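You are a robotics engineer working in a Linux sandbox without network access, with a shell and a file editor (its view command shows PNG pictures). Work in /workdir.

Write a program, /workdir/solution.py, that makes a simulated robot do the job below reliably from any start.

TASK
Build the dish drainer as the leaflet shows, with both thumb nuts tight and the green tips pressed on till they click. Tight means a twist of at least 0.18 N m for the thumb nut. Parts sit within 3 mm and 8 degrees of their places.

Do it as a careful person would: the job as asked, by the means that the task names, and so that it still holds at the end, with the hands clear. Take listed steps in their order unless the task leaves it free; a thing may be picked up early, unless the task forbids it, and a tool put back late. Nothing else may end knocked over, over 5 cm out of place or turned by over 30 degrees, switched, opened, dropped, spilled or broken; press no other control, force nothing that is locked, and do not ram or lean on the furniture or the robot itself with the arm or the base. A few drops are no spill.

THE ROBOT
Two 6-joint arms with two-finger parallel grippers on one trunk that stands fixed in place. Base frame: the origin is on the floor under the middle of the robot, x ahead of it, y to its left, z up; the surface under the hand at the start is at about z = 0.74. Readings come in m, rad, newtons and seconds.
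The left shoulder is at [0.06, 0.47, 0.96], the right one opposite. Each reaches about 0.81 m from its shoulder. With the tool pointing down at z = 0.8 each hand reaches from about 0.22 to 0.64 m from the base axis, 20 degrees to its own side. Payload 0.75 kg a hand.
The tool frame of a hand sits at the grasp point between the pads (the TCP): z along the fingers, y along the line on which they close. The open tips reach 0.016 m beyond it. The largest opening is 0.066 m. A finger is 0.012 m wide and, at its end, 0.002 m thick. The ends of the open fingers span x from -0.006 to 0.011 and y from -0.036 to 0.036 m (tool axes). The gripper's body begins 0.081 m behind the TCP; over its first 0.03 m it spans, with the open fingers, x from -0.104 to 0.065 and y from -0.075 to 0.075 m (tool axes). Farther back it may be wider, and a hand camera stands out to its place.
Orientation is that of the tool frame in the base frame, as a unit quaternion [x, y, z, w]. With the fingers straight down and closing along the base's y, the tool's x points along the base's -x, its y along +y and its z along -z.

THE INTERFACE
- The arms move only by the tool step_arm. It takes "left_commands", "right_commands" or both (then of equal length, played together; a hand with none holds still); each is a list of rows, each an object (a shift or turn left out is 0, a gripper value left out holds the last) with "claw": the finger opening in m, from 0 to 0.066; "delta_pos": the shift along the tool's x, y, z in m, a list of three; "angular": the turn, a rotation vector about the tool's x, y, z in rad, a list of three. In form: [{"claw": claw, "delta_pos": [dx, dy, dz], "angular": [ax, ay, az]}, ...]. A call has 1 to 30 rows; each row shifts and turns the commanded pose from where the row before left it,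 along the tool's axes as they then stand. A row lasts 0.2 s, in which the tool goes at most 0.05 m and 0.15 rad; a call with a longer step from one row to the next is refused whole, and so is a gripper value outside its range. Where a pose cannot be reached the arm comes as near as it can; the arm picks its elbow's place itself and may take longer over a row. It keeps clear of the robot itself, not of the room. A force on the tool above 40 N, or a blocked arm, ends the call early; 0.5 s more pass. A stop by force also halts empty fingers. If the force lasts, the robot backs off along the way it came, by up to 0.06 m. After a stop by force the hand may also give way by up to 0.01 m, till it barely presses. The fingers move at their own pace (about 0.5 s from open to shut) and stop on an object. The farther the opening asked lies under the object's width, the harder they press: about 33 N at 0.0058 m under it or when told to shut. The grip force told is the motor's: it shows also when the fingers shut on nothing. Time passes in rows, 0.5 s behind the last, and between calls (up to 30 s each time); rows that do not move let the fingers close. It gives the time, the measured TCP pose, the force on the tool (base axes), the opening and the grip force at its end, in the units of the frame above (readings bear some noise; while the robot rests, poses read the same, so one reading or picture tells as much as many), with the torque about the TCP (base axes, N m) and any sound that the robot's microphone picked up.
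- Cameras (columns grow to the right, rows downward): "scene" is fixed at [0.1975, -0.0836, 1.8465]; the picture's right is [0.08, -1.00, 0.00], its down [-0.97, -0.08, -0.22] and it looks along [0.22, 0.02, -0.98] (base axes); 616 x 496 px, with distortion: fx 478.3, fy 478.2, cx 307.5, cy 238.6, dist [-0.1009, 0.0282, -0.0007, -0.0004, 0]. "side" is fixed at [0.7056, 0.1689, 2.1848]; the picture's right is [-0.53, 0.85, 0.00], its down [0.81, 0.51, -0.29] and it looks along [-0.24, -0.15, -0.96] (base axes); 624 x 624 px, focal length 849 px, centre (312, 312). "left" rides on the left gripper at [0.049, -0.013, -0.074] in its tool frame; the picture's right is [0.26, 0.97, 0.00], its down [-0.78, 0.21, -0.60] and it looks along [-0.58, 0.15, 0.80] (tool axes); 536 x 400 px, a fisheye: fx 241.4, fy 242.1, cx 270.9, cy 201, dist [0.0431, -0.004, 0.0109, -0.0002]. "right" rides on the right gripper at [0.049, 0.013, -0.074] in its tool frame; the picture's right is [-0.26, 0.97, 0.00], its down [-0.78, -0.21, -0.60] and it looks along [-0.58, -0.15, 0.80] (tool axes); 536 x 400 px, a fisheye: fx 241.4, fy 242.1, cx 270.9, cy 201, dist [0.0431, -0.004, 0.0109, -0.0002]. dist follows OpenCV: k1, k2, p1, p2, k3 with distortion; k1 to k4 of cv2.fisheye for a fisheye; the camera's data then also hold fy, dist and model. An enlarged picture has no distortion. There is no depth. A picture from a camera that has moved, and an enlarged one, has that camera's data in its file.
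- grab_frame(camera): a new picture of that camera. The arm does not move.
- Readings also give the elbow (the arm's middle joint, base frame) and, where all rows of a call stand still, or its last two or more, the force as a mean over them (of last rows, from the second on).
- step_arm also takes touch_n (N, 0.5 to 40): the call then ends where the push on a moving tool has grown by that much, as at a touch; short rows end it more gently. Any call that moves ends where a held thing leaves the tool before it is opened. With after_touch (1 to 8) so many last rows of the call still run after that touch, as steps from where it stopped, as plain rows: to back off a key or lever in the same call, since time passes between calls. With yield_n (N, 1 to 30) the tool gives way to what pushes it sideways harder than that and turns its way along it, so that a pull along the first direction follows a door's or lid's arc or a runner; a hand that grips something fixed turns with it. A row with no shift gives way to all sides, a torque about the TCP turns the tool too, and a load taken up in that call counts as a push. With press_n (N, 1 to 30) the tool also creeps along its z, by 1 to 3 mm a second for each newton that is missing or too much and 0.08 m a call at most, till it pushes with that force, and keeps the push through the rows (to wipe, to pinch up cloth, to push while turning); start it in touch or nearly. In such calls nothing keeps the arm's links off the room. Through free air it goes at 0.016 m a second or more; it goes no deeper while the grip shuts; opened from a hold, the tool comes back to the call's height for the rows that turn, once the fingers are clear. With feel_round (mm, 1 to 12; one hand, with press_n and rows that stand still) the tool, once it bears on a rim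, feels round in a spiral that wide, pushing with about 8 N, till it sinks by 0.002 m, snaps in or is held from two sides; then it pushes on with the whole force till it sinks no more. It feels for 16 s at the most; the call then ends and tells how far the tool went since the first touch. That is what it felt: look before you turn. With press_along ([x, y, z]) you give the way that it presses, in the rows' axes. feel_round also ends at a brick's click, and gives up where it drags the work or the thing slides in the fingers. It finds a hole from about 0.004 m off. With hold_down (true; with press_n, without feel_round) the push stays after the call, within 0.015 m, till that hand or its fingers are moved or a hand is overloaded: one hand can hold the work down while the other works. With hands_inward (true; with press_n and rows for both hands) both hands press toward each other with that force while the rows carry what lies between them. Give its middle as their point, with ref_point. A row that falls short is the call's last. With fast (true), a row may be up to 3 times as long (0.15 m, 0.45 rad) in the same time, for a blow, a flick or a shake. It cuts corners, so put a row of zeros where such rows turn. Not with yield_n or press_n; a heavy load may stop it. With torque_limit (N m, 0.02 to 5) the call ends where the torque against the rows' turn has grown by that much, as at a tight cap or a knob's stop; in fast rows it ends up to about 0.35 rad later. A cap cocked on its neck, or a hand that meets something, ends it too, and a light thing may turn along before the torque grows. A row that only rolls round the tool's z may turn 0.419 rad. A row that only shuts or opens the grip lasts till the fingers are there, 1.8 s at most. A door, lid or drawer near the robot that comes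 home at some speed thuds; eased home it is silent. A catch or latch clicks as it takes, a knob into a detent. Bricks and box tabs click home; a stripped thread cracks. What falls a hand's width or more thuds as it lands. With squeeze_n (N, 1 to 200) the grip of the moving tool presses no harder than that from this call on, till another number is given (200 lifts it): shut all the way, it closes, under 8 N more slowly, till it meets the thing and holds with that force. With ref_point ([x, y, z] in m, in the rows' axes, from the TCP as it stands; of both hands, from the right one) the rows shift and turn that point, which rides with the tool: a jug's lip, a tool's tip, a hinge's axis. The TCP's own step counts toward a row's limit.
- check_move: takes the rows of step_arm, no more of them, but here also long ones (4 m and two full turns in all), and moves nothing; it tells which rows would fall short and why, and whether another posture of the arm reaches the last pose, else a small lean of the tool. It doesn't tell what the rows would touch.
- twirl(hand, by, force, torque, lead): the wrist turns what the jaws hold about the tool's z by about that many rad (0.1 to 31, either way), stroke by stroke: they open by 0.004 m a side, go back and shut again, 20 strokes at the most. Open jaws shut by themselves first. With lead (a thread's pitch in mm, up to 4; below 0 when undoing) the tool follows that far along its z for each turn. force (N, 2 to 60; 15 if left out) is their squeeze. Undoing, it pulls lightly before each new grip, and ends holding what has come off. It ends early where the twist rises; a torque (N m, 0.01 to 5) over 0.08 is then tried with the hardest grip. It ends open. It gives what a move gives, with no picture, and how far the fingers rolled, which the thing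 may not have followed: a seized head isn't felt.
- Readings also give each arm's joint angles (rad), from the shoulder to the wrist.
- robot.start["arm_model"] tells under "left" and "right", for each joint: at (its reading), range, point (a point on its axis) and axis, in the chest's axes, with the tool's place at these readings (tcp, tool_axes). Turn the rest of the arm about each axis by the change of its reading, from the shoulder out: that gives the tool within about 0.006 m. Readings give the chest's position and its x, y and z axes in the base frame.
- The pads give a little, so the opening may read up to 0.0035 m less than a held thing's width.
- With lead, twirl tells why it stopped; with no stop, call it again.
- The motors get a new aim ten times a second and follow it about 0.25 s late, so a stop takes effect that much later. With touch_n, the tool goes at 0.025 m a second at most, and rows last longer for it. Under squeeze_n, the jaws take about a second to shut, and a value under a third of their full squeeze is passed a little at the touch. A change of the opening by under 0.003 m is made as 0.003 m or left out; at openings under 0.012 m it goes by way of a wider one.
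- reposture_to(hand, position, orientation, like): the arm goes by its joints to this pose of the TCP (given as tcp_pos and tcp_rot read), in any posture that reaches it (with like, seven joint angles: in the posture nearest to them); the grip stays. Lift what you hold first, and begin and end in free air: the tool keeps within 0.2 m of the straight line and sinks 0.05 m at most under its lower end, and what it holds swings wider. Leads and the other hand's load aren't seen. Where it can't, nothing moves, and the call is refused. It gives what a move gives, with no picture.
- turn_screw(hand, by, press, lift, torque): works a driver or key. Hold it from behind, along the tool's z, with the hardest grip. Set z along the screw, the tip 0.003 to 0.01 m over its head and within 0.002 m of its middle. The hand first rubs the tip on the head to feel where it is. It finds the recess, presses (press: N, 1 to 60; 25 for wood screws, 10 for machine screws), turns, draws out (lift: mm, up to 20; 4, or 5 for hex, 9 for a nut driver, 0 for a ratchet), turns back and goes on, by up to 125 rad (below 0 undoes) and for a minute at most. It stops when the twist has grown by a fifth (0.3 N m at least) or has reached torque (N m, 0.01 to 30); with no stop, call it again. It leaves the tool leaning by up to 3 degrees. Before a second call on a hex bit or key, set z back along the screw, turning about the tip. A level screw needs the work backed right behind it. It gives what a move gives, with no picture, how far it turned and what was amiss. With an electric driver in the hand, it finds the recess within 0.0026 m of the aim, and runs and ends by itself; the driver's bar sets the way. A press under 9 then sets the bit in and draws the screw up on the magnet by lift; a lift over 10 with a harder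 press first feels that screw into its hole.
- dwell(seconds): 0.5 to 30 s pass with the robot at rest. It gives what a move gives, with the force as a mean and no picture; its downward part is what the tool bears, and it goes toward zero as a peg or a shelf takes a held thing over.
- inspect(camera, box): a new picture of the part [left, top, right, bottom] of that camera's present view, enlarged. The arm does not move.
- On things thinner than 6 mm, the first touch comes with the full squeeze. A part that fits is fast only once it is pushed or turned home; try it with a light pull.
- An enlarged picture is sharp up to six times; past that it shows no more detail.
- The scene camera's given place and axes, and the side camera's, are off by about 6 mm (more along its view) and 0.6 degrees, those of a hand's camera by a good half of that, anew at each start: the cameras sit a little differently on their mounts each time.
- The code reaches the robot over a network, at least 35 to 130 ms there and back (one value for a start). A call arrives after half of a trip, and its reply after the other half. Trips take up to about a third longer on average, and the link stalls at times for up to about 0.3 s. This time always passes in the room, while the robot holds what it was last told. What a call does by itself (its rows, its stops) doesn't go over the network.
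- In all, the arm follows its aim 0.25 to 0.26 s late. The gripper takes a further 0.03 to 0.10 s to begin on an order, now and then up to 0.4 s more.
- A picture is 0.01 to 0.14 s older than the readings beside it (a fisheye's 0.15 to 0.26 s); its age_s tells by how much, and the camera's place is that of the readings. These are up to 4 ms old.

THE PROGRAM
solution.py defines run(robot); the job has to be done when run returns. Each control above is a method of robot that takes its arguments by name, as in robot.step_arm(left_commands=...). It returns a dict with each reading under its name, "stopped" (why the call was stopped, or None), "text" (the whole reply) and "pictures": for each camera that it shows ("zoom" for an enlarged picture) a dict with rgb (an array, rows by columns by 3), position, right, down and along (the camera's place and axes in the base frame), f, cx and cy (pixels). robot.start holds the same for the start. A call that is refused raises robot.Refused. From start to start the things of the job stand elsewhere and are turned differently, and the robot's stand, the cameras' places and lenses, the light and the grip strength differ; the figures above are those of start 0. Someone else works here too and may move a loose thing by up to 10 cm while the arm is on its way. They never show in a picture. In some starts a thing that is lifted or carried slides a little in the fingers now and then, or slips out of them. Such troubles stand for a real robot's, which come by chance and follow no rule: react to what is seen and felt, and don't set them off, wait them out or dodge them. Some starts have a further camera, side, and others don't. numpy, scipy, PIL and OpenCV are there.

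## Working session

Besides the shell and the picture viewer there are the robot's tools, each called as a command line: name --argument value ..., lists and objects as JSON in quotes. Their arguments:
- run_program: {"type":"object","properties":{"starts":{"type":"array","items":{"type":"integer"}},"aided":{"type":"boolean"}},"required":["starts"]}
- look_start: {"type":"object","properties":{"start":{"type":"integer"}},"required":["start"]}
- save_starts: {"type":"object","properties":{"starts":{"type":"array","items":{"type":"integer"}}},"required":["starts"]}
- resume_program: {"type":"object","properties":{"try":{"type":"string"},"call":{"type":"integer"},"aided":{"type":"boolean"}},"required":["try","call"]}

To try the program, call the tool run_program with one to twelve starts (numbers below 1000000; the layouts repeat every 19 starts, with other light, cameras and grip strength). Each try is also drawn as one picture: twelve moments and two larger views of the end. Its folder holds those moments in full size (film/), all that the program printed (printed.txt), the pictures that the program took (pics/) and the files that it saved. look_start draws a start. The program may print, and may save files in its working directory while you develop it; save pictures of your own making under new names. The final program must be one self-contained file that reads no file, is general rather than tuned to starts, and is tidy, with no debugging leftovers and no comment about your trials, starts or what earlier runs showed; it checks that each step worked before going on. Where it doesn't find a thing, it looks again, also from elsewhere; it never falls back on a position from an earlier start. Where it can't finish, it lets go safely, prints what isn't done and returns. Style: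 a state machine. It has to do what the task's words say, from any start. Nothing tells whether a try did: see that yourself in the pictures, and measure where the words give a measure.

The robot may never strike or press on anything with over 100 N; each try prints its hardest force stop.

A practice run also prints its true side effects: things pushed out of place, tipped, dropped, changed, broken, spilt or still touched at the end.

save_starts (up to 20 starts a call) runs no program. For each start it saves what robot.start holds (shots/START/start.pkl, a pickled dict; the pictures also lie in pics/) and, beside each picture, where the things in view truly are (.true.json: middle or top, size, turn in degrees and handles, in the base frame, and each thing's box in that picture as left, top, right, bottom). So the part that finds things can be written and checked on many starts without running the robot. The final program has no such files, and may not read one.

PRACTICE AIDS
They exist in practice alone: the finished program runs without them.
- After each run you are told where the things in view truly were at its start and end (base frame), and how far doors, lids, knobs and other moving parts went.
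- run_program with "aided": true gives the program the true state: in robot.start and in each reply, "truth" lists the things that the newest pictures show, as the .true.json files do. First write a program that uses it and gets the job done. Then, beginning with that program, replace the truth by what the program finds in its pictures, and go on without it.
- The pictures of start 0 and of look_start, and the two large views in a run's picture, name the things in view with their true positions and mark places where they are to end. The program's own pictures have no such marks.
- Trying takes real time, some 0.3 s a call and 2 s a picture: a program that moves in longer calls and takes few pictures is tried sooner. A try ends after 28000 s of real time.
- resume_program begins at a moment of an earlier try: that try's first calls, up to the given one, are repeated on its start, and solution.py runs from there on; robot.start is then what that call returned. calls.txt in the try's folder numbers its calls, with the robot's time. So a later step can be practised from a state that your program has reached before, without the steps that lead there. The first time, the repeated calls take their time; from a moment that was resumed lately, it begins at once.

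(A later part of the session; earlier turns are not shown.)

```bash
cd /workdir; sed -n 276,292p src/h_job.py; cat src/a_geom.py src/b_shapes.py src/c_parts.py
```

```text
            way = twist_between(start, end, start[:3, 3]) * scale
            for _ in range(30):
                left = twist_between(arm.pose(), end, start[:3, 3]) * scale @ unit(way)
                path = arm.path([blend(start, end, np.clip(1 - (left - .015) / norm(way), 0, 1))])
                note('left', left / MM, arm.force, arm.width, (arm.aim - arm.q) * 1e3)
                if left < 5 * MM or path is None:
                    break
                aim = arm.q + np.clip(arm.aim + .8 * (path[0] - arm.q) - arm.q, -.12, .12)
                arm.send([(arm.aim + aim) / 2, aim])
            arm.relax()
        finally:
            T = self.base.pose()
            self.world.put(self.base, None, pose((*T[:2, 3], goal[2, 3]), Rz(yaw_of(T))),
                           spreads((4, 4, .3), (.02, .02, 2)))
            arm.set_claw(.0635, squeeze_n=200)
        arm.lift(.04)
        self.see_base(arm)
import itertools

import cv2
import numpy as np
from scipy.spatial import ConvexHull
from scipy.spatial.transform import Rotation

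# ---------------------------------------------------------------- geometry

MM = 1e-3
DEG = np.pi / 180
UP = np.array([0., 0., 1.])


def rot(v):
    return Rotation.from_rotvec(v).as_matrix()


def rotvec(R):
    return Rotation.from_matrix(R).as_rotvec()


def Rx(a):
    c, s = np.cos(a), np.sin(a)
    return np.array([[1, 0, 0], [0, c, -s], [0, s, c]])


def Ry(a):
    c, s = np.cos(a), np.sin(a)
    return np.array([[c, 0, s], [0, 1, 0], [-s, 0, c]])


def Rz(a):
    c, s = np.cos(a), np.sin(a)
    return np.array([[c, -s, 0], [s, c, 0], [0, 0, 1]])


def pose(p=(0, 0, 0), R=None):
    T = np.eye(4)
    T[:3, 3] = p
    if R is not None:
        T[:3, :3] = R
    return T


def mm(x=0., y=0., z=0., R=None):
    """A pose whose shift is given in millimetres."""
    return pose(np.array([x, y, z]) * MM, R)


def inv(T):
    return pose(-T[:3, :3].T @ T[:3, 3], T[:3, :3].T)


def at(T, points):
    return np.asarray(points, float) @ T[:3, :3].T + T[:3, 3]


def norm(v):
    return np.linalg.norm(v, axis=-1)


def unit(v):
    return v / np.maximum(norm(v), 1e-12)[..., None]


def yaw_of(T):
    return np.arctan2(T[1, 0], T[0, 0])


def wrap(angle, period=2 * np.pi):
    return (angle + period / 2) % period - period / 2


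def twisted(T, twist, about):
    """T shifted by twist[:3] and turned by twist[3:] about a point."""
    return pose(about + twist[:3], rot(twist[3:])) @ pose(-about) @ T


def twist_between(A, B, about):
    D = B @ inv(A)
    return np.r_[at(D, about) - about, rotvec(D[:3, :3])]


def blend(A, B, share):
    return twisted(A, share * twist_between(A, B, A[:3, 3]), A[:3, 3])


def line(A, B, pace):
    """Poses from A to B, no farther apart than the pace."""
    twist = twist_between(A, B, A[:3, 3])
    count = int(max(norm(twist[:3]), .25 * norm(twist[3:])) / pace) + 1
    return [blend(A, B, (k + 1) / count) for k in range(count)]


# ---------------------------------------------------------------- shapes (mm)

# Colours as (log red/green, log blue/green).
WOOD, TEAL, GREEN, GREY = (.25, -.45), (-.17, -.05), (-.42, -.46), (.02, -.02)
SMOOTH, CREASE, RIM = 0, 1, 2


class Shape:
    """A body's visible edges (points with their faces' normals), its convex pieces and points on those."""

    def __init__(self, edges=np.zeros((0, 16)), hulls=(), skin=np.zeros((0, 3))):
        self.edges, self.hulls, self.skin = edges, list(hulls), skin

    def __add__(self, other):
        return Shape(np.vstack([self.edges, other.edges]), self.hulls + other.hulls,
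                     np.vstack([self.skin, other.skin]))

    def moved(self, T):
        edges = self.edges.copy()
        edges[:, :12] = (edges[:, :12].reshape(-1, 3) @ T[:3, :3].T).reshape(-1, 12)
        edges[:, :3] += T[:3, 3]
        return Shape(edges, [hull @ inv(T) for hull in self.hulls], at(T, self.skin))

    def showing(self, keep):
        return Shape(self.edges[keep], self.hulls, self.skin)

    def middle(self):
        return (self.skin.min(0) + self.skin.max(0)) / 2

    def distance(self, points):
        """No more than the distance from each point to the shape."""
        return np.min([(planes[:, :3] @ points.T + planes[:, 3:]).max(0) for planes in self.hulls], 0)


def join(shapes):
    return sum(shapes, Shape())


def disc(radius, z, n=36):
    a = np.arange(n) * 2 * np.pi / n
    return np.stack([radius * np.cos(a), radius * np.sin(a), np.full(n, z)], 1)


def oblong(width, depth, radius, z, n=4):
    ring = []
    for k, (sx, sy) in enumerate([(1, 1), (-1, 1), (-1, -1), (1, -1)]):
        for a in (k + np.linspace(0, 1, n if radius else 1)) * np.pi / 2:
            ring.append([sx * (width / 2 - radius) + radius * np.cos(a),
                         sy * (depth / 2 - radius) + radius * np.sin(a), z])
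    return np.array(ring)


def edge_points(starts, ends, faces_a, faces_b, colour, step, kind=None):
    rows = []
    for a, b, na, nb in zip(*(np.reshape(x, (-1, 3)) for x in (starts, ends, faces_a, faces_b))):
        length = norm(b - a)
        count = max(1, round(length / step))
        sort = kind or (CREASE if na @ nb < .5 else SMOOTH)
        for t in (np.arange(count) + .5) / count:
            rows.append(np.r_[(a + t * (b - a)) * MM, unit(b - a), na, nb, sort,
                              min(1., length / count / step), colour])
    return np.array(rows)


def solid(points):
    """A convex piece that only hides things or stands in the way."""
    hull = ConvexHull(np.reshape(points, (-1, 3)) * MM)
    corners = hull.points[hull.simplices]
    shares = np.linspace(0, 1, int(np.ptp(hull.points, axis=0).max() / (8 * MM)) + 2)[:, None, None, None]
    skin = (shares * corners + (1 - shares) * np.roll(corners, 1, 1)).reshape(-1, 3)
    skin = skin[np.unique(np.floor(skin / (7 * MM)), axis=0, return_index=True)[1]]
    return Shape(hulls=[np.unique(hull.equations.round(6), axis=0)], skin=np.vstack([hull.points, skin]))


def block(width, depth, low, high):
    return solid([oblong(width, depth, 0, low), oblong(width, depth, 0, high)])


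def loft(rings, colour, step=3., convex=True):
    """The skin over a stack of rings, closed at both ends."""
    rings = np.array(rings, float)
    ahead = np.roll(rings, -1, 1)
    sides = unit(np.cross(ahead[1:] - rings[:-1], rings[1:] - ahead[:-1]))
    caps = [np.tile(unit(np.cross(r, np.roll(r, -1, 0)).sum(0)), (1, len(r), 1)) for r in rings[[0, -1]]]
    faces = np.concatenate([-caps[0], sides, caps[1]])
    edges = np.vstack([edge_points(rings[:-1], rings[1:], np.roll(sides, 1, 1), sides, colour, step),
                       edge_points(rings, ahead, faces[:-1], faces[1:], colour, step)])
    stride = max(1, rings.shape[1] // 12)
    return Shape(edges) + (solid(rings[:, ::stride]) if convex else Shape())


def lathe(profile, colour, step=3.):
    return loft([disc(r, z) for r, z in profile], colour, step)


def bevelled(width, depth, low, high, radius, colour, step=3.):
    insets = [(.9, low), (.3, low + .3 * radius), (0, low + radius),
              (0, high - radius), (.3, high - .3 * radius), (.9, high)]
    rings = [oblong(width - 2 * k * radius, depth - 2 * k * radius, (1 - k) * radius, z) for k, z in insets]
    return loft(rings, colour, step, convex=False) + block(width - radius / 2, depth - radius / 2, low, high)


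def rim(ring, hole, colour, step=3.):
    """The border of a lit top face, round a hole or round the outside."""
    ahead = np.roll(ring, -1, 0)
    wall = unit(np.cross(ahead - ring, UP)) * (-1 if hole else 1)
    return Shape(edge_points(ring, ahead, np.tile(UP, (len(ring), 1)), wall, colour, step, RIM))


def pierces(hulls, eye, points, margin):
    """Which of the sight lines from the eye to the points pass through a convex piece."""
    hit = np.zeros(len(points), bool)
    for planes in hulls:
        start = planes[:, :3] @ eye + planes[:, 3] - margin
        rate = (points - eye) @ planes[:, :3].T
        t = -start / np.where(np.abs(rate) < 1e-12, 1e-12, rate)
        enter = np.where(rate < 0, t, 0).max(1)
        leave = np.where(rate >= 0, t, 1).min(1)
        hit |= np.maximum(enter, 0) < np.minimum(leave, 1)
    return hit


def gap(a, b, T):
    """No more than the distance between two shapes, with b at the pose T in a's frame."""
    return min(a.distance(at(T, b.skin)).min(), b.distance(at(inv(T), a.skin)).min())


# The boards' frames lie in their top faces: x to the robot's right, y away from it.
POST_HOLES = {'left': (-150, 85), 'right': (35, 85)}
HOOP_PLACES = [(u, -30) for u in (-5, -40, -75, -110, -145)]
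PEG_HOLES = [(50, -15), (130, -15), (50, -82), (130, -82)]
POCKET = (115, 66)


def make_base():
    holes = [disc(4.55, 0, 16) + (u, v + side, 0) for u, v in HOOP_PLACES for side in (-45, 45)]
    holes += [disc(7.3, 0, 20) + (*place, 0) for place in PEG_HOLES]
    holes += [oblong(14.6, 14.6, 0, 0) + (*place, 0) for place in POST_HOLES.values()]
    return (join(rim(ring, True, WOOD, 2.5) for ring in holes)
            + rim(oblong(77, 57, 0, 0) + (*POCKET, 0), True, WOOD, 6)
            + rim(oblong(340, 220, 12, 0), False, WOOD, 9) + block(336, 216, -25, -1))


def make_tray(width=230, depth=270, r=12):
    return loft([oblong(width, depth, r, z) for z in (-20, 0)], TEAL, 8, convex=False) + block(width - 4, depth - 4, -20, -1)


def make_peg(r=7, shoulder=100, rs=4., top=112):
    return lathe([(r, 0), (r, shoulder)], WOOD, 4) + lathe([(rs, shoulder), (rs, top)], WOOD)


def make_post(w=14, bevel=1., shoulder=125, rs=3, top=146):
    return bevelled(w, w, 0, shoulder, bevel, WOOD, 4) + lathe([(rs, shoulder), (rs, top)], GREY)


def make_rail(length=215, w=24, h=12, r=5.5, hole=4.1):
    return (loft([oblong(length, w, r, 0), oblong(length, w, r, h)], WOOD, 5)
            + join(rim(disc(hole, h, 16) + (x, 0, 0), True, WOOD, 1.5) for x in (-92.5, 92.5)))


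def make_nut(r=14, h=18, rt=12.2, hs=16.2):
    return lathe([(r, 0), (r, hs), (rt, h)], GREY)


def make_tip():
    return lathe([(10.45, 0), (10.5, 12.7), (9.5, 19), (5, 23)], GREEN, 2)


def make_cup(w=75.8, d=55.8, h=80, wall=2.8, r=.6):
    outside = loft([oblong(w, d, r, 0), oblong(w, d, r, h)], GREEN, 5)
    return outside + rim(oblong(w - 2 * wall, d - 2 * wall, 0, h), True, GREEN, 5)


def make_divider(w=48.6, t=4, h=87, tw=36, tt=12, tl=86.5, top=100, bevel=2.5):
    return loft([oblong(t, w, 0, 0), oblong(t, w, 0, h)], GREY, 4) + bevelled(tt, tw, tl, top, bevel, GREY)


def make_hoop(r=4, half=45, bar=88.3, bend=18, sw=12, sl=44, sh=16, bevel=2.6):
    arc = np.linspace(0, np.pi / 2, 6)
    path = [(-half, 0, 0)] + [(bend * (1 - np.cos(a)) - half, bar - bend * (1 - np.sin(a)), a) for a in arc]
    path.append((-sl / 2, bar, np.pi / 2))
    tube = loft([disc(r, 0, 24) @ Rx(-a).T + (0, y, z) for y, z, a in path], GREY, 4, convex=False)
    tube += block(1.6 * r, 1.6 * r, 0, bar - bend).moved(mm(y=-half))
    tube += solid([(x, y, z) for x in (-r, r) for y, z, _ in path[1:]])
    return tube + tube.moved(mm(R=Rz(np.pi))) + bevelled(sw, sl, bar - sh / 2, bar + sh / 2, bevel, GREEN)


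BASE, TRAY, PEG, POST, RAIL = make_base(), make_tray(), make_peg(), make_post(), make_rail()
NUT, TIP, CUP, DIVIDER, HOOP = make_nut(), make_tip(), make_cup(), make_divider(), make_hoop()
```

```bash
cd /workdir; cat src/d_view.py src/e_world.py; cat dev/dbg.py
```

```text
# ---------------------------------------------------------------- pictures

def camera_pose(picture):
    u, _, vt = np.linalg.svd(np.array([picture[k] for k in ('right', 'down', 'along')], float).T)
    return pose(picture['position'], u @ vt)


class View:
    """A picture with its lens. Points and twists are in the camera's frame."""

    def __init__(self, picture, camera):
        self.camera = camera
        self.rgb = np.asarray(picture['rgb'], np.float32)
        self.size = np.array(self.rgb.shape[1::-1])
        self.focal = np.array([picture['f'], picture.get('fy', picture['f'])])
        self.centre = np.array([picture['cx'], picture['cy']])
        self.model, self.dist = picture.get('model'), picture.get('dist')
        self.blurred = {}

    def pixels(self, points):
        xy, z = points[..., :2], points[..., 2:]
        if self.model == 'fisheye':
            r = np.maximum(norm(xy)[..., None], 1e-12)
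            angle = np.arctan2(r, z)
            xy = xy * angle * np.polyval([*self.dist[3::-1], 1], angle ** 2) / r
        else:
            xy = xy / np.maximum(z, 1e-3)
            if self.model:
                k1, k2, p1, p2, k3 = self.dist
                r2 = np.minimum(norm(xy)[..., None] ** 2, 1.)
                xy = xy * (np.polyval([k3, k2, k1, 1], r2) + 2 * (xy @ [p2, p1])[..., None]) + r2 * [p2, p1]
        return xy * self.focal + self.centre

    def shows(self, uv, border=4):
        inside = np.all((uv > border) & (uv < self.size - 1 - border), -1)
        if self.model == 'fisheye':
            inside &= norm(uv - self.centre) < .51 * self.size[0] - border
        return inside

    def colours(self, uv, blur):
        if blur not in self.blurred:
            self.blurred[blur] = cv2.GaussianBlur(self.rgb, (0, 0), blur)
        uv = uv.astype(np.float32)
        return cv2.remap(self.blurred[blur], uv[..., 0], uv[..., 1], cv2.INTER_LINEAR,
                         borderMode=cv2.BORDER_REPLICATE)


def likeness(rgb, colour):
    """How well pixels match a colour, from 0 to 1, given that colours are paler in the dark."""
    chroma = np.log((rgb[..., ::2] + 4) / (rgb[..., 1:2] + 4))
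    return np.exp(-(norm(chroma - colour * np.clip(rgb[..., 1:2] / 130, .6, 1)) / .28) ** 4)


def strength(step, lit):
    """The size of steps in colour. Lit faces' borders count by their drop in brightness alone."""
    mean = step.mean(-1)
    return np.where(lit[:, None], mean, np.hypot(mean, 1.5 * norm(step - mean[..., None])))


class Outline:
    """The edges of a shape that a view should show, with the shape at T before the camera."""

    def __init__(self, view, shape, T, hulls):
        self.view = view
        eye = inv(T)[:3, 3]
        E = shape.edges
        facing = np.stack([((eye - E[:, :3]) * E[:, k:k + 3]).sum(1) > 0 for k in (6, 9)], 1)
        border = facing[:, 0] != facing[:, 1]
        keep = np.where(E[:, 12] == RIM, facing[:, 0], border | (facing[:, 0] & (E[:, 12] == CREASE)))
        E, border = E[keep], border[keep]
        points = at(T, E[:, :3])
        uv = view.pixels(points)
        keep = view.shows(uv)
        keep[keep] = ~(pierces(shape.hulls, eye, E[keep, :3], -.5 * MM)
                       | pierces(hulls, np.zeros(3), points[keep], .3 * MM))
        E, border, self.points, self.uv = E[keep], border[keep], points[keep], uv[keep]
        self.lit, self.colour = E[:, 12] == RIM, E[:, 14:]
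        self.border = border & ~self.lit
        self.weight = E[:, 13] * np.where(border | self.lit, 1, .3)
        outward = np.where(self.lit[:, None], E[:, 9:12], E[:, 6:9] + E[:, 9:12])
        along, across = (view.pixels(self.points + 1e-4 * d @ T[:3, :3].T) - self.uv for d in (E[:, 3:6], outward))
        normal = unit(along[:, ::-1] * [1, -1])
        self.normal = normal * np.where((across * normal).sum(1) < 0, -1, 1)[:, None]

    def jacobian(self, about):
        """How far each edge moves outward, in pixels, with a twist about a point."""
        slope = np.stack([((self.view.pixels(self.points + d) - self.uv) * self.normal).sum(1)
                          for d in 1e-5 * np.eye(3)], 1) / 1e-5
        return np.hstack([slope, np.cross(self.points - about, slope)])

    def colour_fit(self, inner, outer, pick):
        match, beyond = (likeness(c, self.colour[pick, None]) for c in (inner, outer))
        return (.15 + .85 * match) * (1 - .45 * beyond * self.border[pick, None])

    def rate(self, twists, about, blur, clear=.2):
        """How well the picture bears out each of these twists of the shape, from 0 to 1."""
        total = np.cumsum(self.weight)
        pick = np.searchsorted(total, (np.arange(70) + .5) / 70 * total[-1])
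        points, reach = self.points[pick, None], (1 + blur) * self.normal[pick, None]
        lever = np.cross(twists[:, 3:], points - about)
        uv = self.view.pixels(points + twists[:, :3] + lever + .5 * np.cross(twists[:, 3:], lever))
        inner, outer = self.view.colours(uv - reach, blur), self.view.colours(uv + reach, blur)
        contrast = strength(inner - outer, self.lit[pick]) / (np.maximum(inner, outer).mean(-1) + 15)
        edge = np.tanh(np.maximum(contrast, 0) / clear) * self.colour_fit(inner, outer, pick)
        return (edge * self.view.shows(uv)).mean(0)

    def offsets(self, reach):
        """The distance in pixels to the likeliest edge near each point, and how clear that edge is."""
        s = np.arange(-reach - 3.5, reach + 3.6, .5)
        line = self.view.colours(self.uv[:, None] + s[:, None] * self.normal[:, None], .7)
        level = line.mean(-1)
        slope = strength(line[:, :-4] - line[:, 4:], self.lit)
        before, here, after = slope[:, 2:-4], slope[:, 3:-3], slope[:, 4:-2]
        offset = s[5:-5] + .25 * (before - after) / np.minimum(before - 2 * here + after, -1e-6)
        clarity = here / (np.maximum(level[:, 1:-9], level[:, 9:-1]) + 15)
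        clarity *= (here >= before) & (here > after) * (clarity > .025)
        clarity = np.minimum(clarity / .12, 1) * self.colour_fit(line[:, 1:-9], line[:, 9:-1], slice(None))
        best = np.arange(len(line)), (clarity * np.exp(-(np.clip(offset, -99, 99) / reach) ** 2)).argmax(1)
        return np.clip(offset[best], -99, 99), clarity[best]


def fit_shape(view, shape, T, hulls, about, spread, rng):
    """Fits a shape expected at T, within the covariance spread of twists about a point.

    Returns the twist found, its information matrix and the share of the outline that was confirmed.
    """
    outline = Outline(view, shape, T, hulls)
    expected = outline.weight.sum()
    if expected < 5:
        return None, None, 0.
    spread = spread + 1e-12 * np.eye(6)
    root, firmness = np.linalg.cholesky(spread), np.linalg.inv(spread)
    doubt = np.percentile(norm(outline.jacobian(about) @ root), 75)
    guesses, width = np.zeros((1, 6)), 1.2
    while doubt * width > 1.5:
        count = int(np.clip(60 * doubt * width, 600, 8000))
        guesses = np.vstack([guesses, guesses[np.arange(count) % len(guesses)] + width * rng.normal(size=(count, 6))])
        blur = float(np.clip(np.round(doubt * width / 8), 1, 5))
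        score = outline.rate(guesses @ root.T, about, blur) - .003 * norm(guesses) ** 2
        guesses, width = guesses[np.argsort(-score)[:20]], width * .35
    twist = root @ guesses[0]
    noise = .25 * np.sqrt(max(1., view.focal[0] / 400))
    for reach in (6, 4, 3, 2.5, 2.5):
        outline = Outline(view, shape, twisted(T, twist, about), hulls)
        if outline.weight.sum() < 5:
            return None, None, 0.
        offset, clarity = outline.offsets(reach)
        J = outline.jacobian(about + twist[:3])
        trust = outline.weight * clarity / (noise ** 2 * max(1., outline.weight.sum() / 25))
        change = np.zeros(6)
        for k in range(5):
            tolerance = max(.5 * reach * .8 ** k, 3 * noise)
            w = trust / (1 + ((offset - J @ change) / tolerance) ** 2) ** 2
            info = J.T @ (J * w[:, None])
            change = np.linalg.solve(info + firmness, J.T @ (w * offset) - firmness @ twist)
        twist = np.r_[twist[:3] + change[:3], rotvec(rot(change[3:]) @ rot(twist[3:]))]
    confirmed = (np.abs(offset - J @ change) < 4 * noise) * np.minimum(2 * clarity, 1)
    return twist, info, confirmed @ outline.weight / max(outline.weight.sum(), .9 * expected)


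# ---------------------------------------------------------------- the arms' kinematics

UPPER_ARM, FOREARM, HAND = np.array([.05955, 0, .3]), .3, .1998
JOINT_LOW = np.array([-3., -1.75, .42, -3., -1.75, -3.])
JOINT_HIGH = np.array([3., 1.18, 2.9, 3., 2.12, 3.])
DOWN = np.diag([-1., 1., -1.])


def chain(shoulder, q):
    """The tool's pose, the joints' axes and a point on each axis."""
    waist = Rz(q[0])
    elbow = shoulder + waist @ Ry(q[1]) @ UPPER_ARM
    forearm = waist @ Ry(q[1] + q[2]) @ Rz(q[3])
    wrist = elbow + forearm[:, 2] * FOREARM
    R = forearm @ Ry(q[4]) @ Rz(q[5])
    axes = np.array([UP, waist[:, 1], waist[:, 1], forearm[:, 2], forearm[:, 1], R[:, 2]])
    return pose(wrist + R[:, 2] * HAND, R), axes, np.array([shoulder, shoulder, elbow, wrist, wrist, wrist])


def joint_twists(shoulder, q, about):
    _, axes, points = chain(shoulder, q)
    return np.vstack([np.cross(axes, about - points).T, axes.T])


def solve_joints(shoulder, T, near):
    """The joint angles nearest to the given ones that put the tool at T, or None."""
    wrist = T[:3, 3] - T[:3, 2] * HAND - shoulder
    upper, crank = norm(UPPER_ARM), np.arctan2(UPPER_ARM[0], UPPER_ARM[2])
    cosine = (wrist @ wrist - upper ** 2 - FOREARM ** 2) / (2 * upper * FOREARM)
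    if abs(cosine) > 1:
        return None
    bend = np.arccos(cosine)
    lift = np.arccos(wrist[2] / norm(wrist)) - np.arctan2(FOREARM * np.sin(bend), upper + FOREARM * cosine)
    waist = np.arctan2(wrist[1], wrist[0])
    R = (Rz(waist) @ Ry(lift + bend)).T @ T[:3, :3]
    q = np.array([waist, lift - crank, bend + crank, np.arctan2(R[1, 2], R[0, 2]),
                  np.arccos(np.clip(R[2, 2], -1, 1)), np.arctan2(R[2, 1], -R[2, 0])])
    flipped = q * [1, 1, 1, 1, -1, 1] + [0, 0, 0, np.pi, 0, np.pi]
    return min(wrap(q), wrap(flipped), key=lambda x: np.abs(x - near).sum() + 20 * np.any(np.abs(x) > 2.9))


def gravity_torques(shoulder, q):
    T, axes, points = chain(shoulder, q)
    links = [(1., (points[1] + points[2]) / 2, 2), (.8, (points[2] + points[3]) / 2, 3),
             (.9, .55 * points[3] + .45 * T[:3, 3], 6)]
    return sum(-9.8 * mass * (np.cross(centre - points, UP) * axes).sum(1) * (np.arange(6) < joints)
               for mass, centre, joints in links)


# ---------------------------------------------------------------- where everything is

def spreads(shift, turn):
    """Standard deviations of a pose, from millimetres and degrees."""
    return np.r_[np.broadcast_to(shift, 3) * MM, np.broadcast_to(turn, 3) * DEG]


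class Body:
    """A rigid thing at the pose T in its parent's frame: the room (None), another body or a hand."""

    def __init__(self, name, shape, parent, T):
        self.name, self.shape, self.parent, self.T = name, shape, parent, T

    def pose(self):
        return self.parent.pose() @ self.T if self.parent else self.T

    def middle(self):
        return at(self.pose(), self.shape.middle())

    def outline(self):
        return self.shape

    def correct(self, change):
        self.T = self.T @ pose(change[:3], rot(change[3:]))

    def twists(self, about):
        T = self.pose()
        R = T[:3, :3]
        return np.block([[R, np.cross(R.T, about - T[:3, 3]).T], [np.zeros((3, 3)), R]])


def planar(shift, turn):
    return spreads((shift, shift, 0), (0, 0, turn))


class World:
    """One Kalman filter over the arms' reading errors, the cameras' mounts and all bodies' poses."""

    def __init__(self):
        self.slots, self.P = {}, np.zeros((0, 0))
        self.rng = np.random.default_rng(0)

    def add(self, item, spread):
        n = len(self.P)
        self.slots[item] = slice(n, n + len(spread))
        self.P = np.pad(self.P, (0, len(spread)))
        self.loosen(item, spread)
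        return item

    def loosen(self, item, spread, frame=None):
        """Adds doubt about an item: along its own axes, or along and about those of another frame."""
        root, slot = np.diag(spread), self.slots[item]
        if frame is not None:
            root = np.linalg.solve(item.twists(frame[:3, 3]), np.kron(np.eye(2), frame[:3, :3]) @ root)
        self.P[slot, slot] += root @ root.T

    def twists(self, item, about):
        """How the state moves an item, as twists about a point of the room."""
        G = np.zeros((6, len(self.P)))
        while item:
            G[:, self.slots[item]] = item.twists(about)
            item = item.parent
        return G

    def attach(self, body, parent):
        """Hands a body over to another parent, where it is."""
        T, slot = body.pose(), self.slots[body]
        F = np.eye(len(self.P))
        F[slot] = np.linalg.solve(body.twists(T[:3, 3]), self.twists(body, T[:3, 3]) - self.twists(parent, T[:3, 3]))
        self.P = F @ self.P @ F.T
        body.parent, body.T = parent, inv(parent.pose()) @ T if parent else T

    def children(self, item):
        return [body for body in self.slots if body.parent is item and body.shape]

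    def put(self, body, parent, T, spread, frame=None):
        """Places a body anew, and forgets what was known of it."""
        body.parent, body.T = parent, T
        self.P[self.slots[body]], self.P[:, self.slots[body]] = 0, 0
        self.loosen(body, spread, frame)

    def shift(self, change):
        for item, slot in self.slots.items():
            item.correct(change[slot])

    def relative(self, body, camera, about):
        """The body's pose before a camera, and how the state twists it about a point of that frame."""
        C = camera.pose()
        point = at(C, about)
        return inv(C) @ body.pose(), np.kron(np.eye(2), C[:3, :3].T) @ (self.twists(body, point) - self.twists(camera, point))

    def hiding(self, skip, camera):
        """The convex pieces of everything but these bodies, in a camera's frame."""
        C = camera.pose()
        frames = [(other.shape, inv(other.pose()) @ C) for other in self.slots if other not in skip and other.shape]
        return [hull @ T for shape, T in frames for hull in shape.hulls]

    def clearance(self, movers, skip):
        """The least gap between these shapes, each at a pose, and the things in the room."""
        least = .05
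        for other in self.slots:
            if other.shape and other not in skip:
                frame = inv(other.pose())
                low, high = other.shape.skin.min(0) - least, other.shape.skin.max(0) + least
                for shape, T in movers:
                    skin = at(frame @ T, shape.skin)
                    if np.all(skin.max(0) > low) and np.all(skin.min(0) < high):
                        least = min(least, gap(other.shape, shape, frame @ T))
        return least

    def observe(self, view, body, slacks=((),), need=.5, margin=.07, riders=()):
        """Looks for a body and what rides on it, allowing for ever more change.

        Corrects the state by the best fit, if that confirms the needed share of the outline.
        A fit that takes more change has to be better by the margin.
        """
        shape = body.outline()
        for rider in self.children(body):
            shape = shape.showing(rider.shape.distance(at(inv(rider.T), shape.edges[:, :3])) > 2 * MM)
        shape += join(rider.shape.moved(rider.T) for rider in riders)
        about = at(inv(view.camera.pose()) @ body.pose(), shape.edges[:, :3].mean(0))
        T, G = self.relative(body, view.camera, about)
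        hulls, before, best = self.hiding([body, *riders], view.camera), self.P, None
        for slack in slacks:
            self.P = before.copy()
            if slack:
                self.loosen(body, *slack)
            S = G @ self.P @ G.T + 1e-12 * np.eye(6)
            twist, info, share = fit_shape(view, shape, T, hulls, about, S, self.rng)
            if share >= need:
                best, need = (self.P, S, twist, info), share + margin
            elif best and need > .7:
                break
            if need > .88:
                break
            need = max(need, .55)
        if best is None:
            self.P = before
            return False
        P, S, twist, info = best
        seen, gain = twisted(T, twist, about), P @ np.linalg.solve(S, G).T
        for _ in range(3):
            self.shift(gain @ twist_between(inv(view.camera.pose()) @ body.pose(), seen, about))
        P = P - gain @ (S - np.linalg.solve(np.eye(6) + S @ info, S)) @ gain.T
        self.P = (P + P.T) / 2
        return True

import sys; sys.path.insert(0,'/workdir/dev')
import lib, numpy as np, cv2, pickle
from lib import *
from PIL import Image
from mont import mont
np.set_printoptions(precision=2, suppress=True, linewidth=170)
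LAST={}; FITS=[]
_fit=lib.fit_shape
def fit_spy(view,shape,T,hulls,about,spread,rng):
    r=_fit(view,shape,T,hulls,about,spread,rng)
    LAST.update(view=view,shape=shape,T=T,hulls=hulls,about=about,r=r,S=spread); FITS.append(dict(LAST))
    return r
lib.fit_shape=fit_spy
def overlay(im,view,shape,T,hulls=(),col=None,sc=1):
    o=Outline(view,shape,T,hulls)
    if not len(o.uv): return im
    off,cl=o.offsets(2.5)
    for u,d,c in zip(o.uv,off,cl):
        u=(u+.5)*sc-.5
        cv2.circle(im,(int(u[0]*16),int(u[1]*16)),13,col or ((0,255,255) if abs(d)<1 and c>.25 else (255,0,0)),-1,cv2.LINE_AA,4)
    return im
def canvas(view,sc=1):
    return np.ascontiguousarray(cv2.resize(view.rgb.astype(np.uint8),None,fx=sc,fy=sc,interpolation=cv2.INTER_CUBIC))
def last_overlay(im=None,sc=1):
    L=LAST; im=canvas(L['view'],sc) if im is None else im
    T=L['T'] if L['r'][0] is None else twisted(L['T'],L['r'][0],L['about'])
    return overlay(im,L['view'],L['shape'],T,L['hulls'],sc=sc)
def last_text():
    r=LAST['r']
    return 'none' if r[0] is None else 'sh %.2f d %s %s'%(r[2],(r[0][:3]*1e3).round(1),(r[0][3:]/DEG).round(1))
def xyy(T): return '(%.1f %.1f %.1f | %.2f tilt %.2f)'%(*(T[:3,3]*1e3),yaw_of(T)/DEG,np.arccos(min(1,abs(T[2,2])))/DEG)
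class Rec:
    def __init__(s,robot): s.r=robot; s.start=robot.start; s.Refused=robot.Refused; s.log=[('start',{},robot.start)]; s.n=0; s.last=robot.start
    def __getattr__(s,k):
        f=getattr(s.r,k)
        def g(**kw):
            r=f(**kw); s.log.append((k,kw,r)); s.n+=1
            if 'clock' in r: s.last=r
            x=[l for l in r.get('text','').splitlines() if not l.startswith(('left','right','clock','chest','stops so far'))] if k not in('inspect','grab_frame') else []
            if x: lib.note('  TEXT',k,x)
            return r
        return g
    def mark(s,*a): s.log.append(('mark',a,None))
    def save(s): pickle.dump(s.log,open('log.pkl','wb'))
def facing(tilt=0,yaw=0): return Rz(yaw*DEG)@Ry(-tilt*DEG)@DOWN
LAY={'L':[('hoop%d'%k,'HOOP',mm(-90+44*k,-60,-15)) for k in range(5)]+[('cup','CUP',mm(-55,80,0)),('div','DIVIDER',mm(59.5,79.5,-15,Rz(np.pi/2)@Ry(-2.5*DEG)))],
 'R':[('peg%d'%k,'PEG',mm(-85,-95+62*k,-15)) for k in range(4)]+[('tip%d'%k,'TIP',mm(-28,-105+58*k,0)) for k in range(4)]+[('post0','POST',mm(30,40,-15)),('post1','POST',mm(30,100,-15)),('nut0','NUT',mm(30,-100,0)),('nut1','NUT',mm(30,-35,0)),('rail','RAIL',mm(90,0,8,Rz(np.pi/2)))]}
def setup(robot):
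    w=World(); A={s:Arm(robot,w,s) for s in('left','right')}
    p=robot.start['pictures']['scene']; cam=w.add(Body('scene',None,None,camera_pose(p)),spreads((6,6,9),.6)); v=View(p,cam); B={}
    for n,sh,y,z in(('base',BASE,0,765),('L',TRAY,320,760),('R',TRAY,-320,760)):
        if n!='base': y+=B['base'].T[1,3]/MM
        B[n]=w.add(Body(n,sh,None,mm(450,y,z,Rz(-np.pi/2))),spreads((60,60,.3),(.02,.02,7)))
        w.observe(v,B[n],need=.3); w.loosen(B[n],spreads((4,4,0),(0,0,.5)))
    for t in LAY:
        for n,sh,T in LAY[t]: B[n]=w.add(Body(n,getattr(lib,sh),B[t],T),spreads((2,2,.2),(1,1,2)))
    return w,A,B

class Lab:
    def __init__(s,robot):
        s.robot=Rec(robot); s.w,s.A,s.B=setup(s.robot); s.f=open('out.txt','w'); s.ims=[]; s.L,s.R=s.A['left'],s.A['right']
    def P(s,*a): print('%.0f'%s.robot.last['clock'],*a,file=s.f,flush=True)
    def see(s,a,names,zoom=None,slack=None,keep=True):
        v=a.look(zoom); im=canvas(v)
        for n in names:
            ok=s.w.observe(v,s.B[n],.4,slack if n==names[-1] else None); last_overlay(im)
            if keep or not ok: s.P(a.side,n,ok,last_text(),xyy(s.B[n].pose()))
        if keep: s.ims.append(im)
    def at(s,a,pt,dist,tilt,yaw):
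        R=facing(tilt,yaw); T=pose(pt-R[:,2]*dist,R)
        if a.reading_for(T) is None: return False
        a.go(T,rest=2); return True
    def calib(s,a):
        g=a.sign; b=s.B['base'].pose()[:3,3]; t='L' if g>0 else 'R'
        for dx,dy,d,ti,ya in((.02,.06,.2,25,-30*g),(0,.1,.17,0,50*g),(0,.08,.17,15,-80*g),(.0,.03,.15,35,-45*g)):
            if s.at(a,b+[dx,dy*g,0],d,ti,ya): s.see(a,['base'],keep=False)
        for ti,ya in((30,0),(0,0)):
            if s.at(a,s.B[t].pose()[:3,3]+[.02,0,0],.22,ti,ya): s.see(a,[t],keep=False)
    def pts(s,n): return at(s.B[n].pose(),s.B[n].shape.edges[:,:3])
    def end(s):
        s.robot.save()
        for k in range(0,len(s.ims),12): mont(s.ims[k:k+12],'m%d.png'%(k//12),4,.9)

import os,glob,traceback,time
class Dev:
    """Runs the job's states with logging, overlays and resumable snapshots."""
    def __init__(s,robot,resume=None):
        s.robot=Rec(robot); s.f=open('out.txt','w'); s.ims=[]; s.n0=0; lib.note=s.P; s.keep=True
        os.makedirs('snap',exist_ok=True); os.makedirs('ov',exist_ok=True); s.nim=0
        s.no=int(os.getcwd().split('start')[-1].split('_')[0].split('-')[0])
        if resume:
            if isinstance(resume,list): resume=next(r for r in resume if r[0].split('start')[1].split('_')[0]==str(s.no))
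            run,n=resume; s.job,s.state=load_snap(run,n); s.n0=n; s.bind(s.robot)
        else: s.job=Job(s.robot); s.state='survey'
        obs=World.observe
        def spy(w,view,body,*a,**k):
            FITS.clear(); ok=obs(w,view,body,*a,**k); name='%03d'%s.nim; s.nim+=1
            sc=[f['r'][2]-.05*min(i,1)-.03*i for i,f in enumerate(FITS)]; b=int(np.argmax(sc)); LAST.update(FITS[b])
            s.P('  see',name,view.camera.name[0],body.name,'OK' if ok else 'NO',last_text(),*(['k%d'%b,np.array([f['r'][2] for f in FITS])] if len(FITS)>1 else []))
            cv2.imwrite('ov/%s.jpg'%name,last_overlay()[...,::-1],[1,85])
            if LAST['r'][2]<.7 or s.nim%6==0: save_fit('ov/%s.pkl'%name,body.name)
            return ok
        World.observe=spy
    def bind(s,r):
        s.job.robot=r
        for a in s.job.arms.values(): a.robot=r
    def P(s,*a): print('%.0f'%s.robot.last['clock'],*[('%.4g'%x if isinstance(x,float) else x) for x in a],file=s.f,flush=True)
    def snap(s,name):
        n=s.n0+s.robot.n; s.bind(None); save_snap((s.job,name),'snap/%04d.pkl'%n); s.bind(s.robot)
        s.P('== call',n,name,getattr(s.job.part,'name',''))
    def go(s,until=lambda job,name:False):
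        state=getattr(s.job,s.state) if s.state else None
        while state:
            s.state=state.__name__; s.snap(s.state)
            if until(s.job,s.state): return
            state=s.job.step(state) if hasattr(s.job,'step') else state()
        s.state=None; s.snap(None)
    def guard(s,f):
        try: f()
        except Exception: s.P(traceback.format_exc()[-900:])

def tw(A,B,p=None): return twist_between(A,B,A[:3,3] if p is None else p)*[1e3,1e3,1e3,57.3,57.3,57.3]

def save_fit(path,name):
    import copy
    L=dict(LAST); v=copy.copy(L['view']); v.blurred={}; v.camera=None; L['png']=cv2.imencode('.png',v.rgb.astype(np.uint8))[1]; v.rgb=None; L['view']=v; L['name']=name
    L['shape']=Shape(L['shape'].edges.astype(np.float32),L['shape'].hulls); pickle.dump(L,open(path,'wb'))
def load_fit(path):
    L=pickle.load(open(path,'rb')); L['view'].rgb=cv2.imdecode(L['png'],1).astype(np.float32); L['shape'].edges=L['shape'].edges.astype(float); return L

class SnapOut(pickle.Pickler):
    def persistent_id(s,o):
        if isinstance(o,(Shape,Kind)):
            for k,v in vars(lib).items():
                if v is o: return k
        if isinstance(o,np.ndarray) and o.ndim==3 and o.size>100000: return 'NONE'
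class SnapIn(pickle.Unpickler):
    def persistent_load(s,k): return getattr(lib,k,None)
def save_snap(o,path):
    with open(path,'wb') as f: SnapOut(f).dump(o)
def load_snap(run,n): return SnapIn(open('/workdir/runs/%s/snap/%04d.pkl'%(run,n),'rb')).load()
```

```bash
cd /workdir; cat dev/o.sh dev/ov.py dev/st.py; ls runs | tail -15; awk '/== call.*divider/{p=1} /== call.*hoop/{p=0} p' runs/033_start33/out.txt | cut -c1-170 | head -70
```

```text
#!/bin/bash
# o.sh RUN [from-pattern] : condensed log
f=/workdir/runs/$1/out.txt
sed -n "/${2:-call}/,\$p" $f | grep -v -e " left \[" | grep -v -E "see .* OK sh (0.[89]|1.0)" | sed 's/  */ /g; s/\[ /[/g' | cut -c1-${3:-130}
import sys,cv2; sys.path.insert(0,'/workdir/dev'); from mont import mont
run=sys.argv[1]; ims=[cv2.imread('/workdir/runs/%s/ov/%03d.jpg'%(run,int(k)))[...,::-1].copy() for k in sys.argv[2:]]
mont(ims,'/workdir/pics/m.png',min(4,len(ims)),.7 if len(ims)>3 else .9)
import sys,re,glob,numpy as np,collections
np.set_printoptions(precision=1,suppress=True,linewidth=170)
S=collections.defaultdict(list); SH=collections.defaultdict(list); A=collections.defaultdict(list)
for f in sorted(glob.glob('/workdir/runs/%s_start*/out.txt'%sys.argv[1])):
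    st=part=None
    for l in open(f):
        m=re.match(r'\d+ == call \d+ (\w+) ?(.*)',l)
        if m: st,part=m.groups(); continue
        m=re.match(r'\d+ seated \[(.*)\]',l)
        if m: S[part].append(np.array(m[1].split(),float))
        m=re.match(r'\d+ +see \d+ \w (.*) (OK|NO) sh ([\d.]+)',l)
        if m: SH[(m[1],st if m[1]!='base' else '')].append(float(m[3]))
        m=re.match(r'\d+ (right|down|on) \[.*\] (\d+)$',l)
        if m: A[part].append(int(m[2]))
for k,v in S.items(): v=np.array(v); print('%-10s'%k,len(v),'mean',v.mean(0),'min',v.min(0),'max',v.max(0))
print('; '.join('%s/%s %d: %.2f %.2f %.2f'%(*k,len(v),min(v),np.percentile(v,10),np.median(v)) for k,v in sorted(SH.items())))
print({k:np.bincount(v).tolist() for k,v in A.items()})
032_start16
032_start18
032_start5
033_start19
033_start20
033_start21
033_start22
033_start26
033_start27
033_start29
033_start30
033_start31
033_start33
033_start36
033_start37
667 == call 351 fetch divider
672 grasp [ 0.    8.54 65.37] 62
677   see 097 l divider OK sh 0.85 d [-0.8  0.1 -2.1] [ 0.2  1.1 -2. ]
681 at [ 1.14 -0.45  0.49 -0.04 -0.03 -0.17]
685   see 098 l divider OK sh 0.95 d [0.  0.2 1.9] [ 0.2  0.  -0. ]
685 held [-1.58 -0.13  1.04 -0.05  0.46  0.31] 3 27.4
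685 == call 359 carry divider
685 == call 359 hand_over divider
691   see 099 l divider OK sh 0.98 d [ 1.  -4.5  0.5] [1.9 0.3 0.4]
691 grasp [ -0.    -3.33 104.78] 30
696   see 100 r divider OK sh 0.90 d [-1.2 -1.5  1.4] [-1.9  0.4  0.4]
700 at [ 0.27  0.54  0.57  0.13 -0.1   0.2 ]
712   see 101 r divider OK sh 0.83 d [-0.2 -0.6  1.2] [-0.1 -0.1 -0. ]
712 held [ 0.54  0.31  1.56  0.1   0.06 -0.03] 11 27.1
712 == call 370 carry divider
712 == call 370 lower_in divider
718   see 102 r base OK sh 0.75 d [0.2 0.5 0.9] [-0.  -0.   0.1] k0 [0.75 0.77]
718   see 103 r cup OK sh 0.98 d [ 0.  -0.5 -0. ] [ 0.1 -0.1 -0.1]
718   see 104 r divider OK sh 0.76 d [-0.1 -0.1 -0.3] [ 0.   0.1 -0. ]
722   see 105 r divider OK sh 0.76 d [ 0. -0.  0.] [ 0.  0. -0.]
722 hover [0.19 0.58 6.77] [ 0.3   0.1  -0.05]
725   see 106 r divider OK sh 0.71 d [-0.   0.1 -0.2] [-0. -0.  0.]
725 down [ 0.18  0.94 -3.91] 0
725 == call 378 push_home divider
727   see 107 r divider OK sh 0.66 d [-0.5 -0.5 -0.9] [ 4.8 -1.1 -1.4]
727 home 3 [-3.31  0.05 -7.75] [-0.3 -3.3  9.2]
730   see 108 r divider OK sh 0.71 d [-0.3  0.5 -0.8] [ 3.5 -0.9 -1.5]
730 home 3 [ 0.09  0.6  -7.29] [ 2.  -0.3 12.2]
732   see 109 r divider OK sh 0.67 d [-0.2  0.3 -0.8] [ 3.4 -0.5 -1.3]
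732 home 7 [  1.75  -1.31 -10.35] [ 2.8  0.2 12.2]
734   see 110 r divider OK sh 0.63 d [-0.2 -0.3 -1.1] [ 4.8 -0.4 -1. ]
734 home 7 [  3.44  -1.92 -12.76] [ 4.2  0.6 12.1]
736   see 111 r divider OK sh 0.54 d [ 0.   0.9 -1.3] [ 4.4 -0.4 -0.9]
736 home 7 [  5.52  -2.29 -13.45] [ 3.  -0.6 12.5]
739   see 112 r divider OK sh 0.56 d [-0.3 -0.6 -1.1] [ 3.8 -0.7 -0.9]
739 home 11 [  7.57  -3.47 -15.95] [ 6.  -1.1 13.7]
741   see 113 r divider OK sh 0.49 d [-0.5 -1.4 -1.3] [ 3.3 -0.6 -0.8]
741 home 11 [ 10.62  -4.58 -20.4 ] [ 6.3 -2.6 14.3]
743   see 114 r divider OK sh 0.44 d [-0.1  0.3 -1.5] [ 3.  -0.6 -0.4]
743 home 11 [ 12.83  -5.11 -23.27] [ 7.  -3.2 14.2]
746   see 115 r divider OK sh 0.47 d [ 0.2  2.1 -2.4] [ 4.  -0.8 -0.6]
746 home 11 [ 11.36  -5.   -24.51] [ 7.7 -1.3 13.2]
748   see 116 r divider OK sh 0.55 d [-0.1  0.5 -1.4] [ 2.9 -0.4 -0.4]
748 home 11 [ 14.22  -5.49 -27.5 ] [ 8.7  0.6 12.1]
750   see 117 r divider OK sh 0.57 d [-0.   0.1 -0.7] [ 1.7 -0.5 -0.7]
750 home 11 [ 18.05  -8.03 -32.03] [ 6.5 -6.  13. ]
752   see 118 r divider OK sh 0.46 d [-0.1  0.9 -2. ] [ 2.1 -0.3 -0.2]
752 home 11 [ 17.54  -6.07 -34.29] [ 9.1 -2.1 13.9]
755   see 119 r divider OK sh 0.53 d [ 0.2 -0.1 -0.4] [ 0.8 -0.4  0.5]
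755 home 11 [ 20.68  -5.57 -37.35] [ 7.4 -5.7 14.2]
757   see 120 r divider OK sh 0.51 d [ 0.1 -0.1 -0.1] [-0.  -0.2  0.4]
757 home 11 [ 23.26  -6.81 -40.02] [ 8.7 -6.6 13.8]
759   see 121 r divider NO sh 0.40 d [ 0.2 -0.3  0.5] [-1.4 -0.1  0.9]
759 home 11 [ 23.78  -9.84 -45.05] [ 8.3 -5.8 14.2]
762   see 122 r divider NO sh 0.35 d [0.  1.1 0.3] [-1.1 -0.1 -0.3]
762 home 11 [ 21.45  -9.48 -52.56] [ 6.9 -7.4 11.1]
764   see 123 r divider NO sh 0.35 d [-0.   1.3 -0.3] [-0.1 -0.  -0.4]
764 home 11 [ 23.13  -8.66 -53.44] [ 4.7 -9.  19.1]
766   see 124 r divider OK sh 0.42 d [0.1 0.9 0.6] [-1.2 -0.1 -0.1]
766 home 15 [ 24.85  -9.37 -53.28] [ 4.7 -7.8 19.5]
766 SETBACK push_home the divider does not go home
766 == call 414 recover divider
771   see 125 r divider NO sh 0.53 d [  1.5  14.9 -11. ] [37.4 -7.5 -6. ] k2 [0.24 0.2  0.53]
771 == call 418 carry divider
771 == call 418 lower_in divider
773   see 126 r base OK sh 0.76 d [-0.9  0.2  0. ] [ 0.  -0.2 -0.1] k0 [0.76 0.76]
773   see 127 r cup OK sh 0.67 d [ 0.3  0.5 -1.2] [-1.   0.6 -0.1] k0 [0.67 0.7 ]
773   see 128 r divider NO sh 0.24 d [0.2 1.5 0.8] [-0.3  0.2 -0.5] k0 [0.24 0.23 0.31]
776   see 129 r divider NO sh 0.31 d [ 0.1  0.2 -1.7] [ 0.5 -0.9  1. ]
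776 hover [-0.29  0.89  7.77] [ 0.35 -0.02 -0.05]
```

```bash
cd /workdir; python3 dev/ov.py 033_start33 97 98 99 100 101 103 106 107; ls runs/033_start33/pics | sed -n '1,5p;90,112p'
```

```text
000_left.json
000_left.png
000_right.json
000_right.png
000_scene.json
152_zoom.png
157_right.json
157_right.png
158_zoom.json
158_zoom.png
160_zoom.json
160_zoom.png
166_zoom.json
166_zoom.png
168_right.json
168_right.png
177_zoom.json
177_zoom.png
182_zoom.json
182_zoom.png
184_left.json
184_left.png
185_zoom.json
185_zoom.png
186_zoom.json
186_zoom.png
191_zoom.json
191_zoom.png
```

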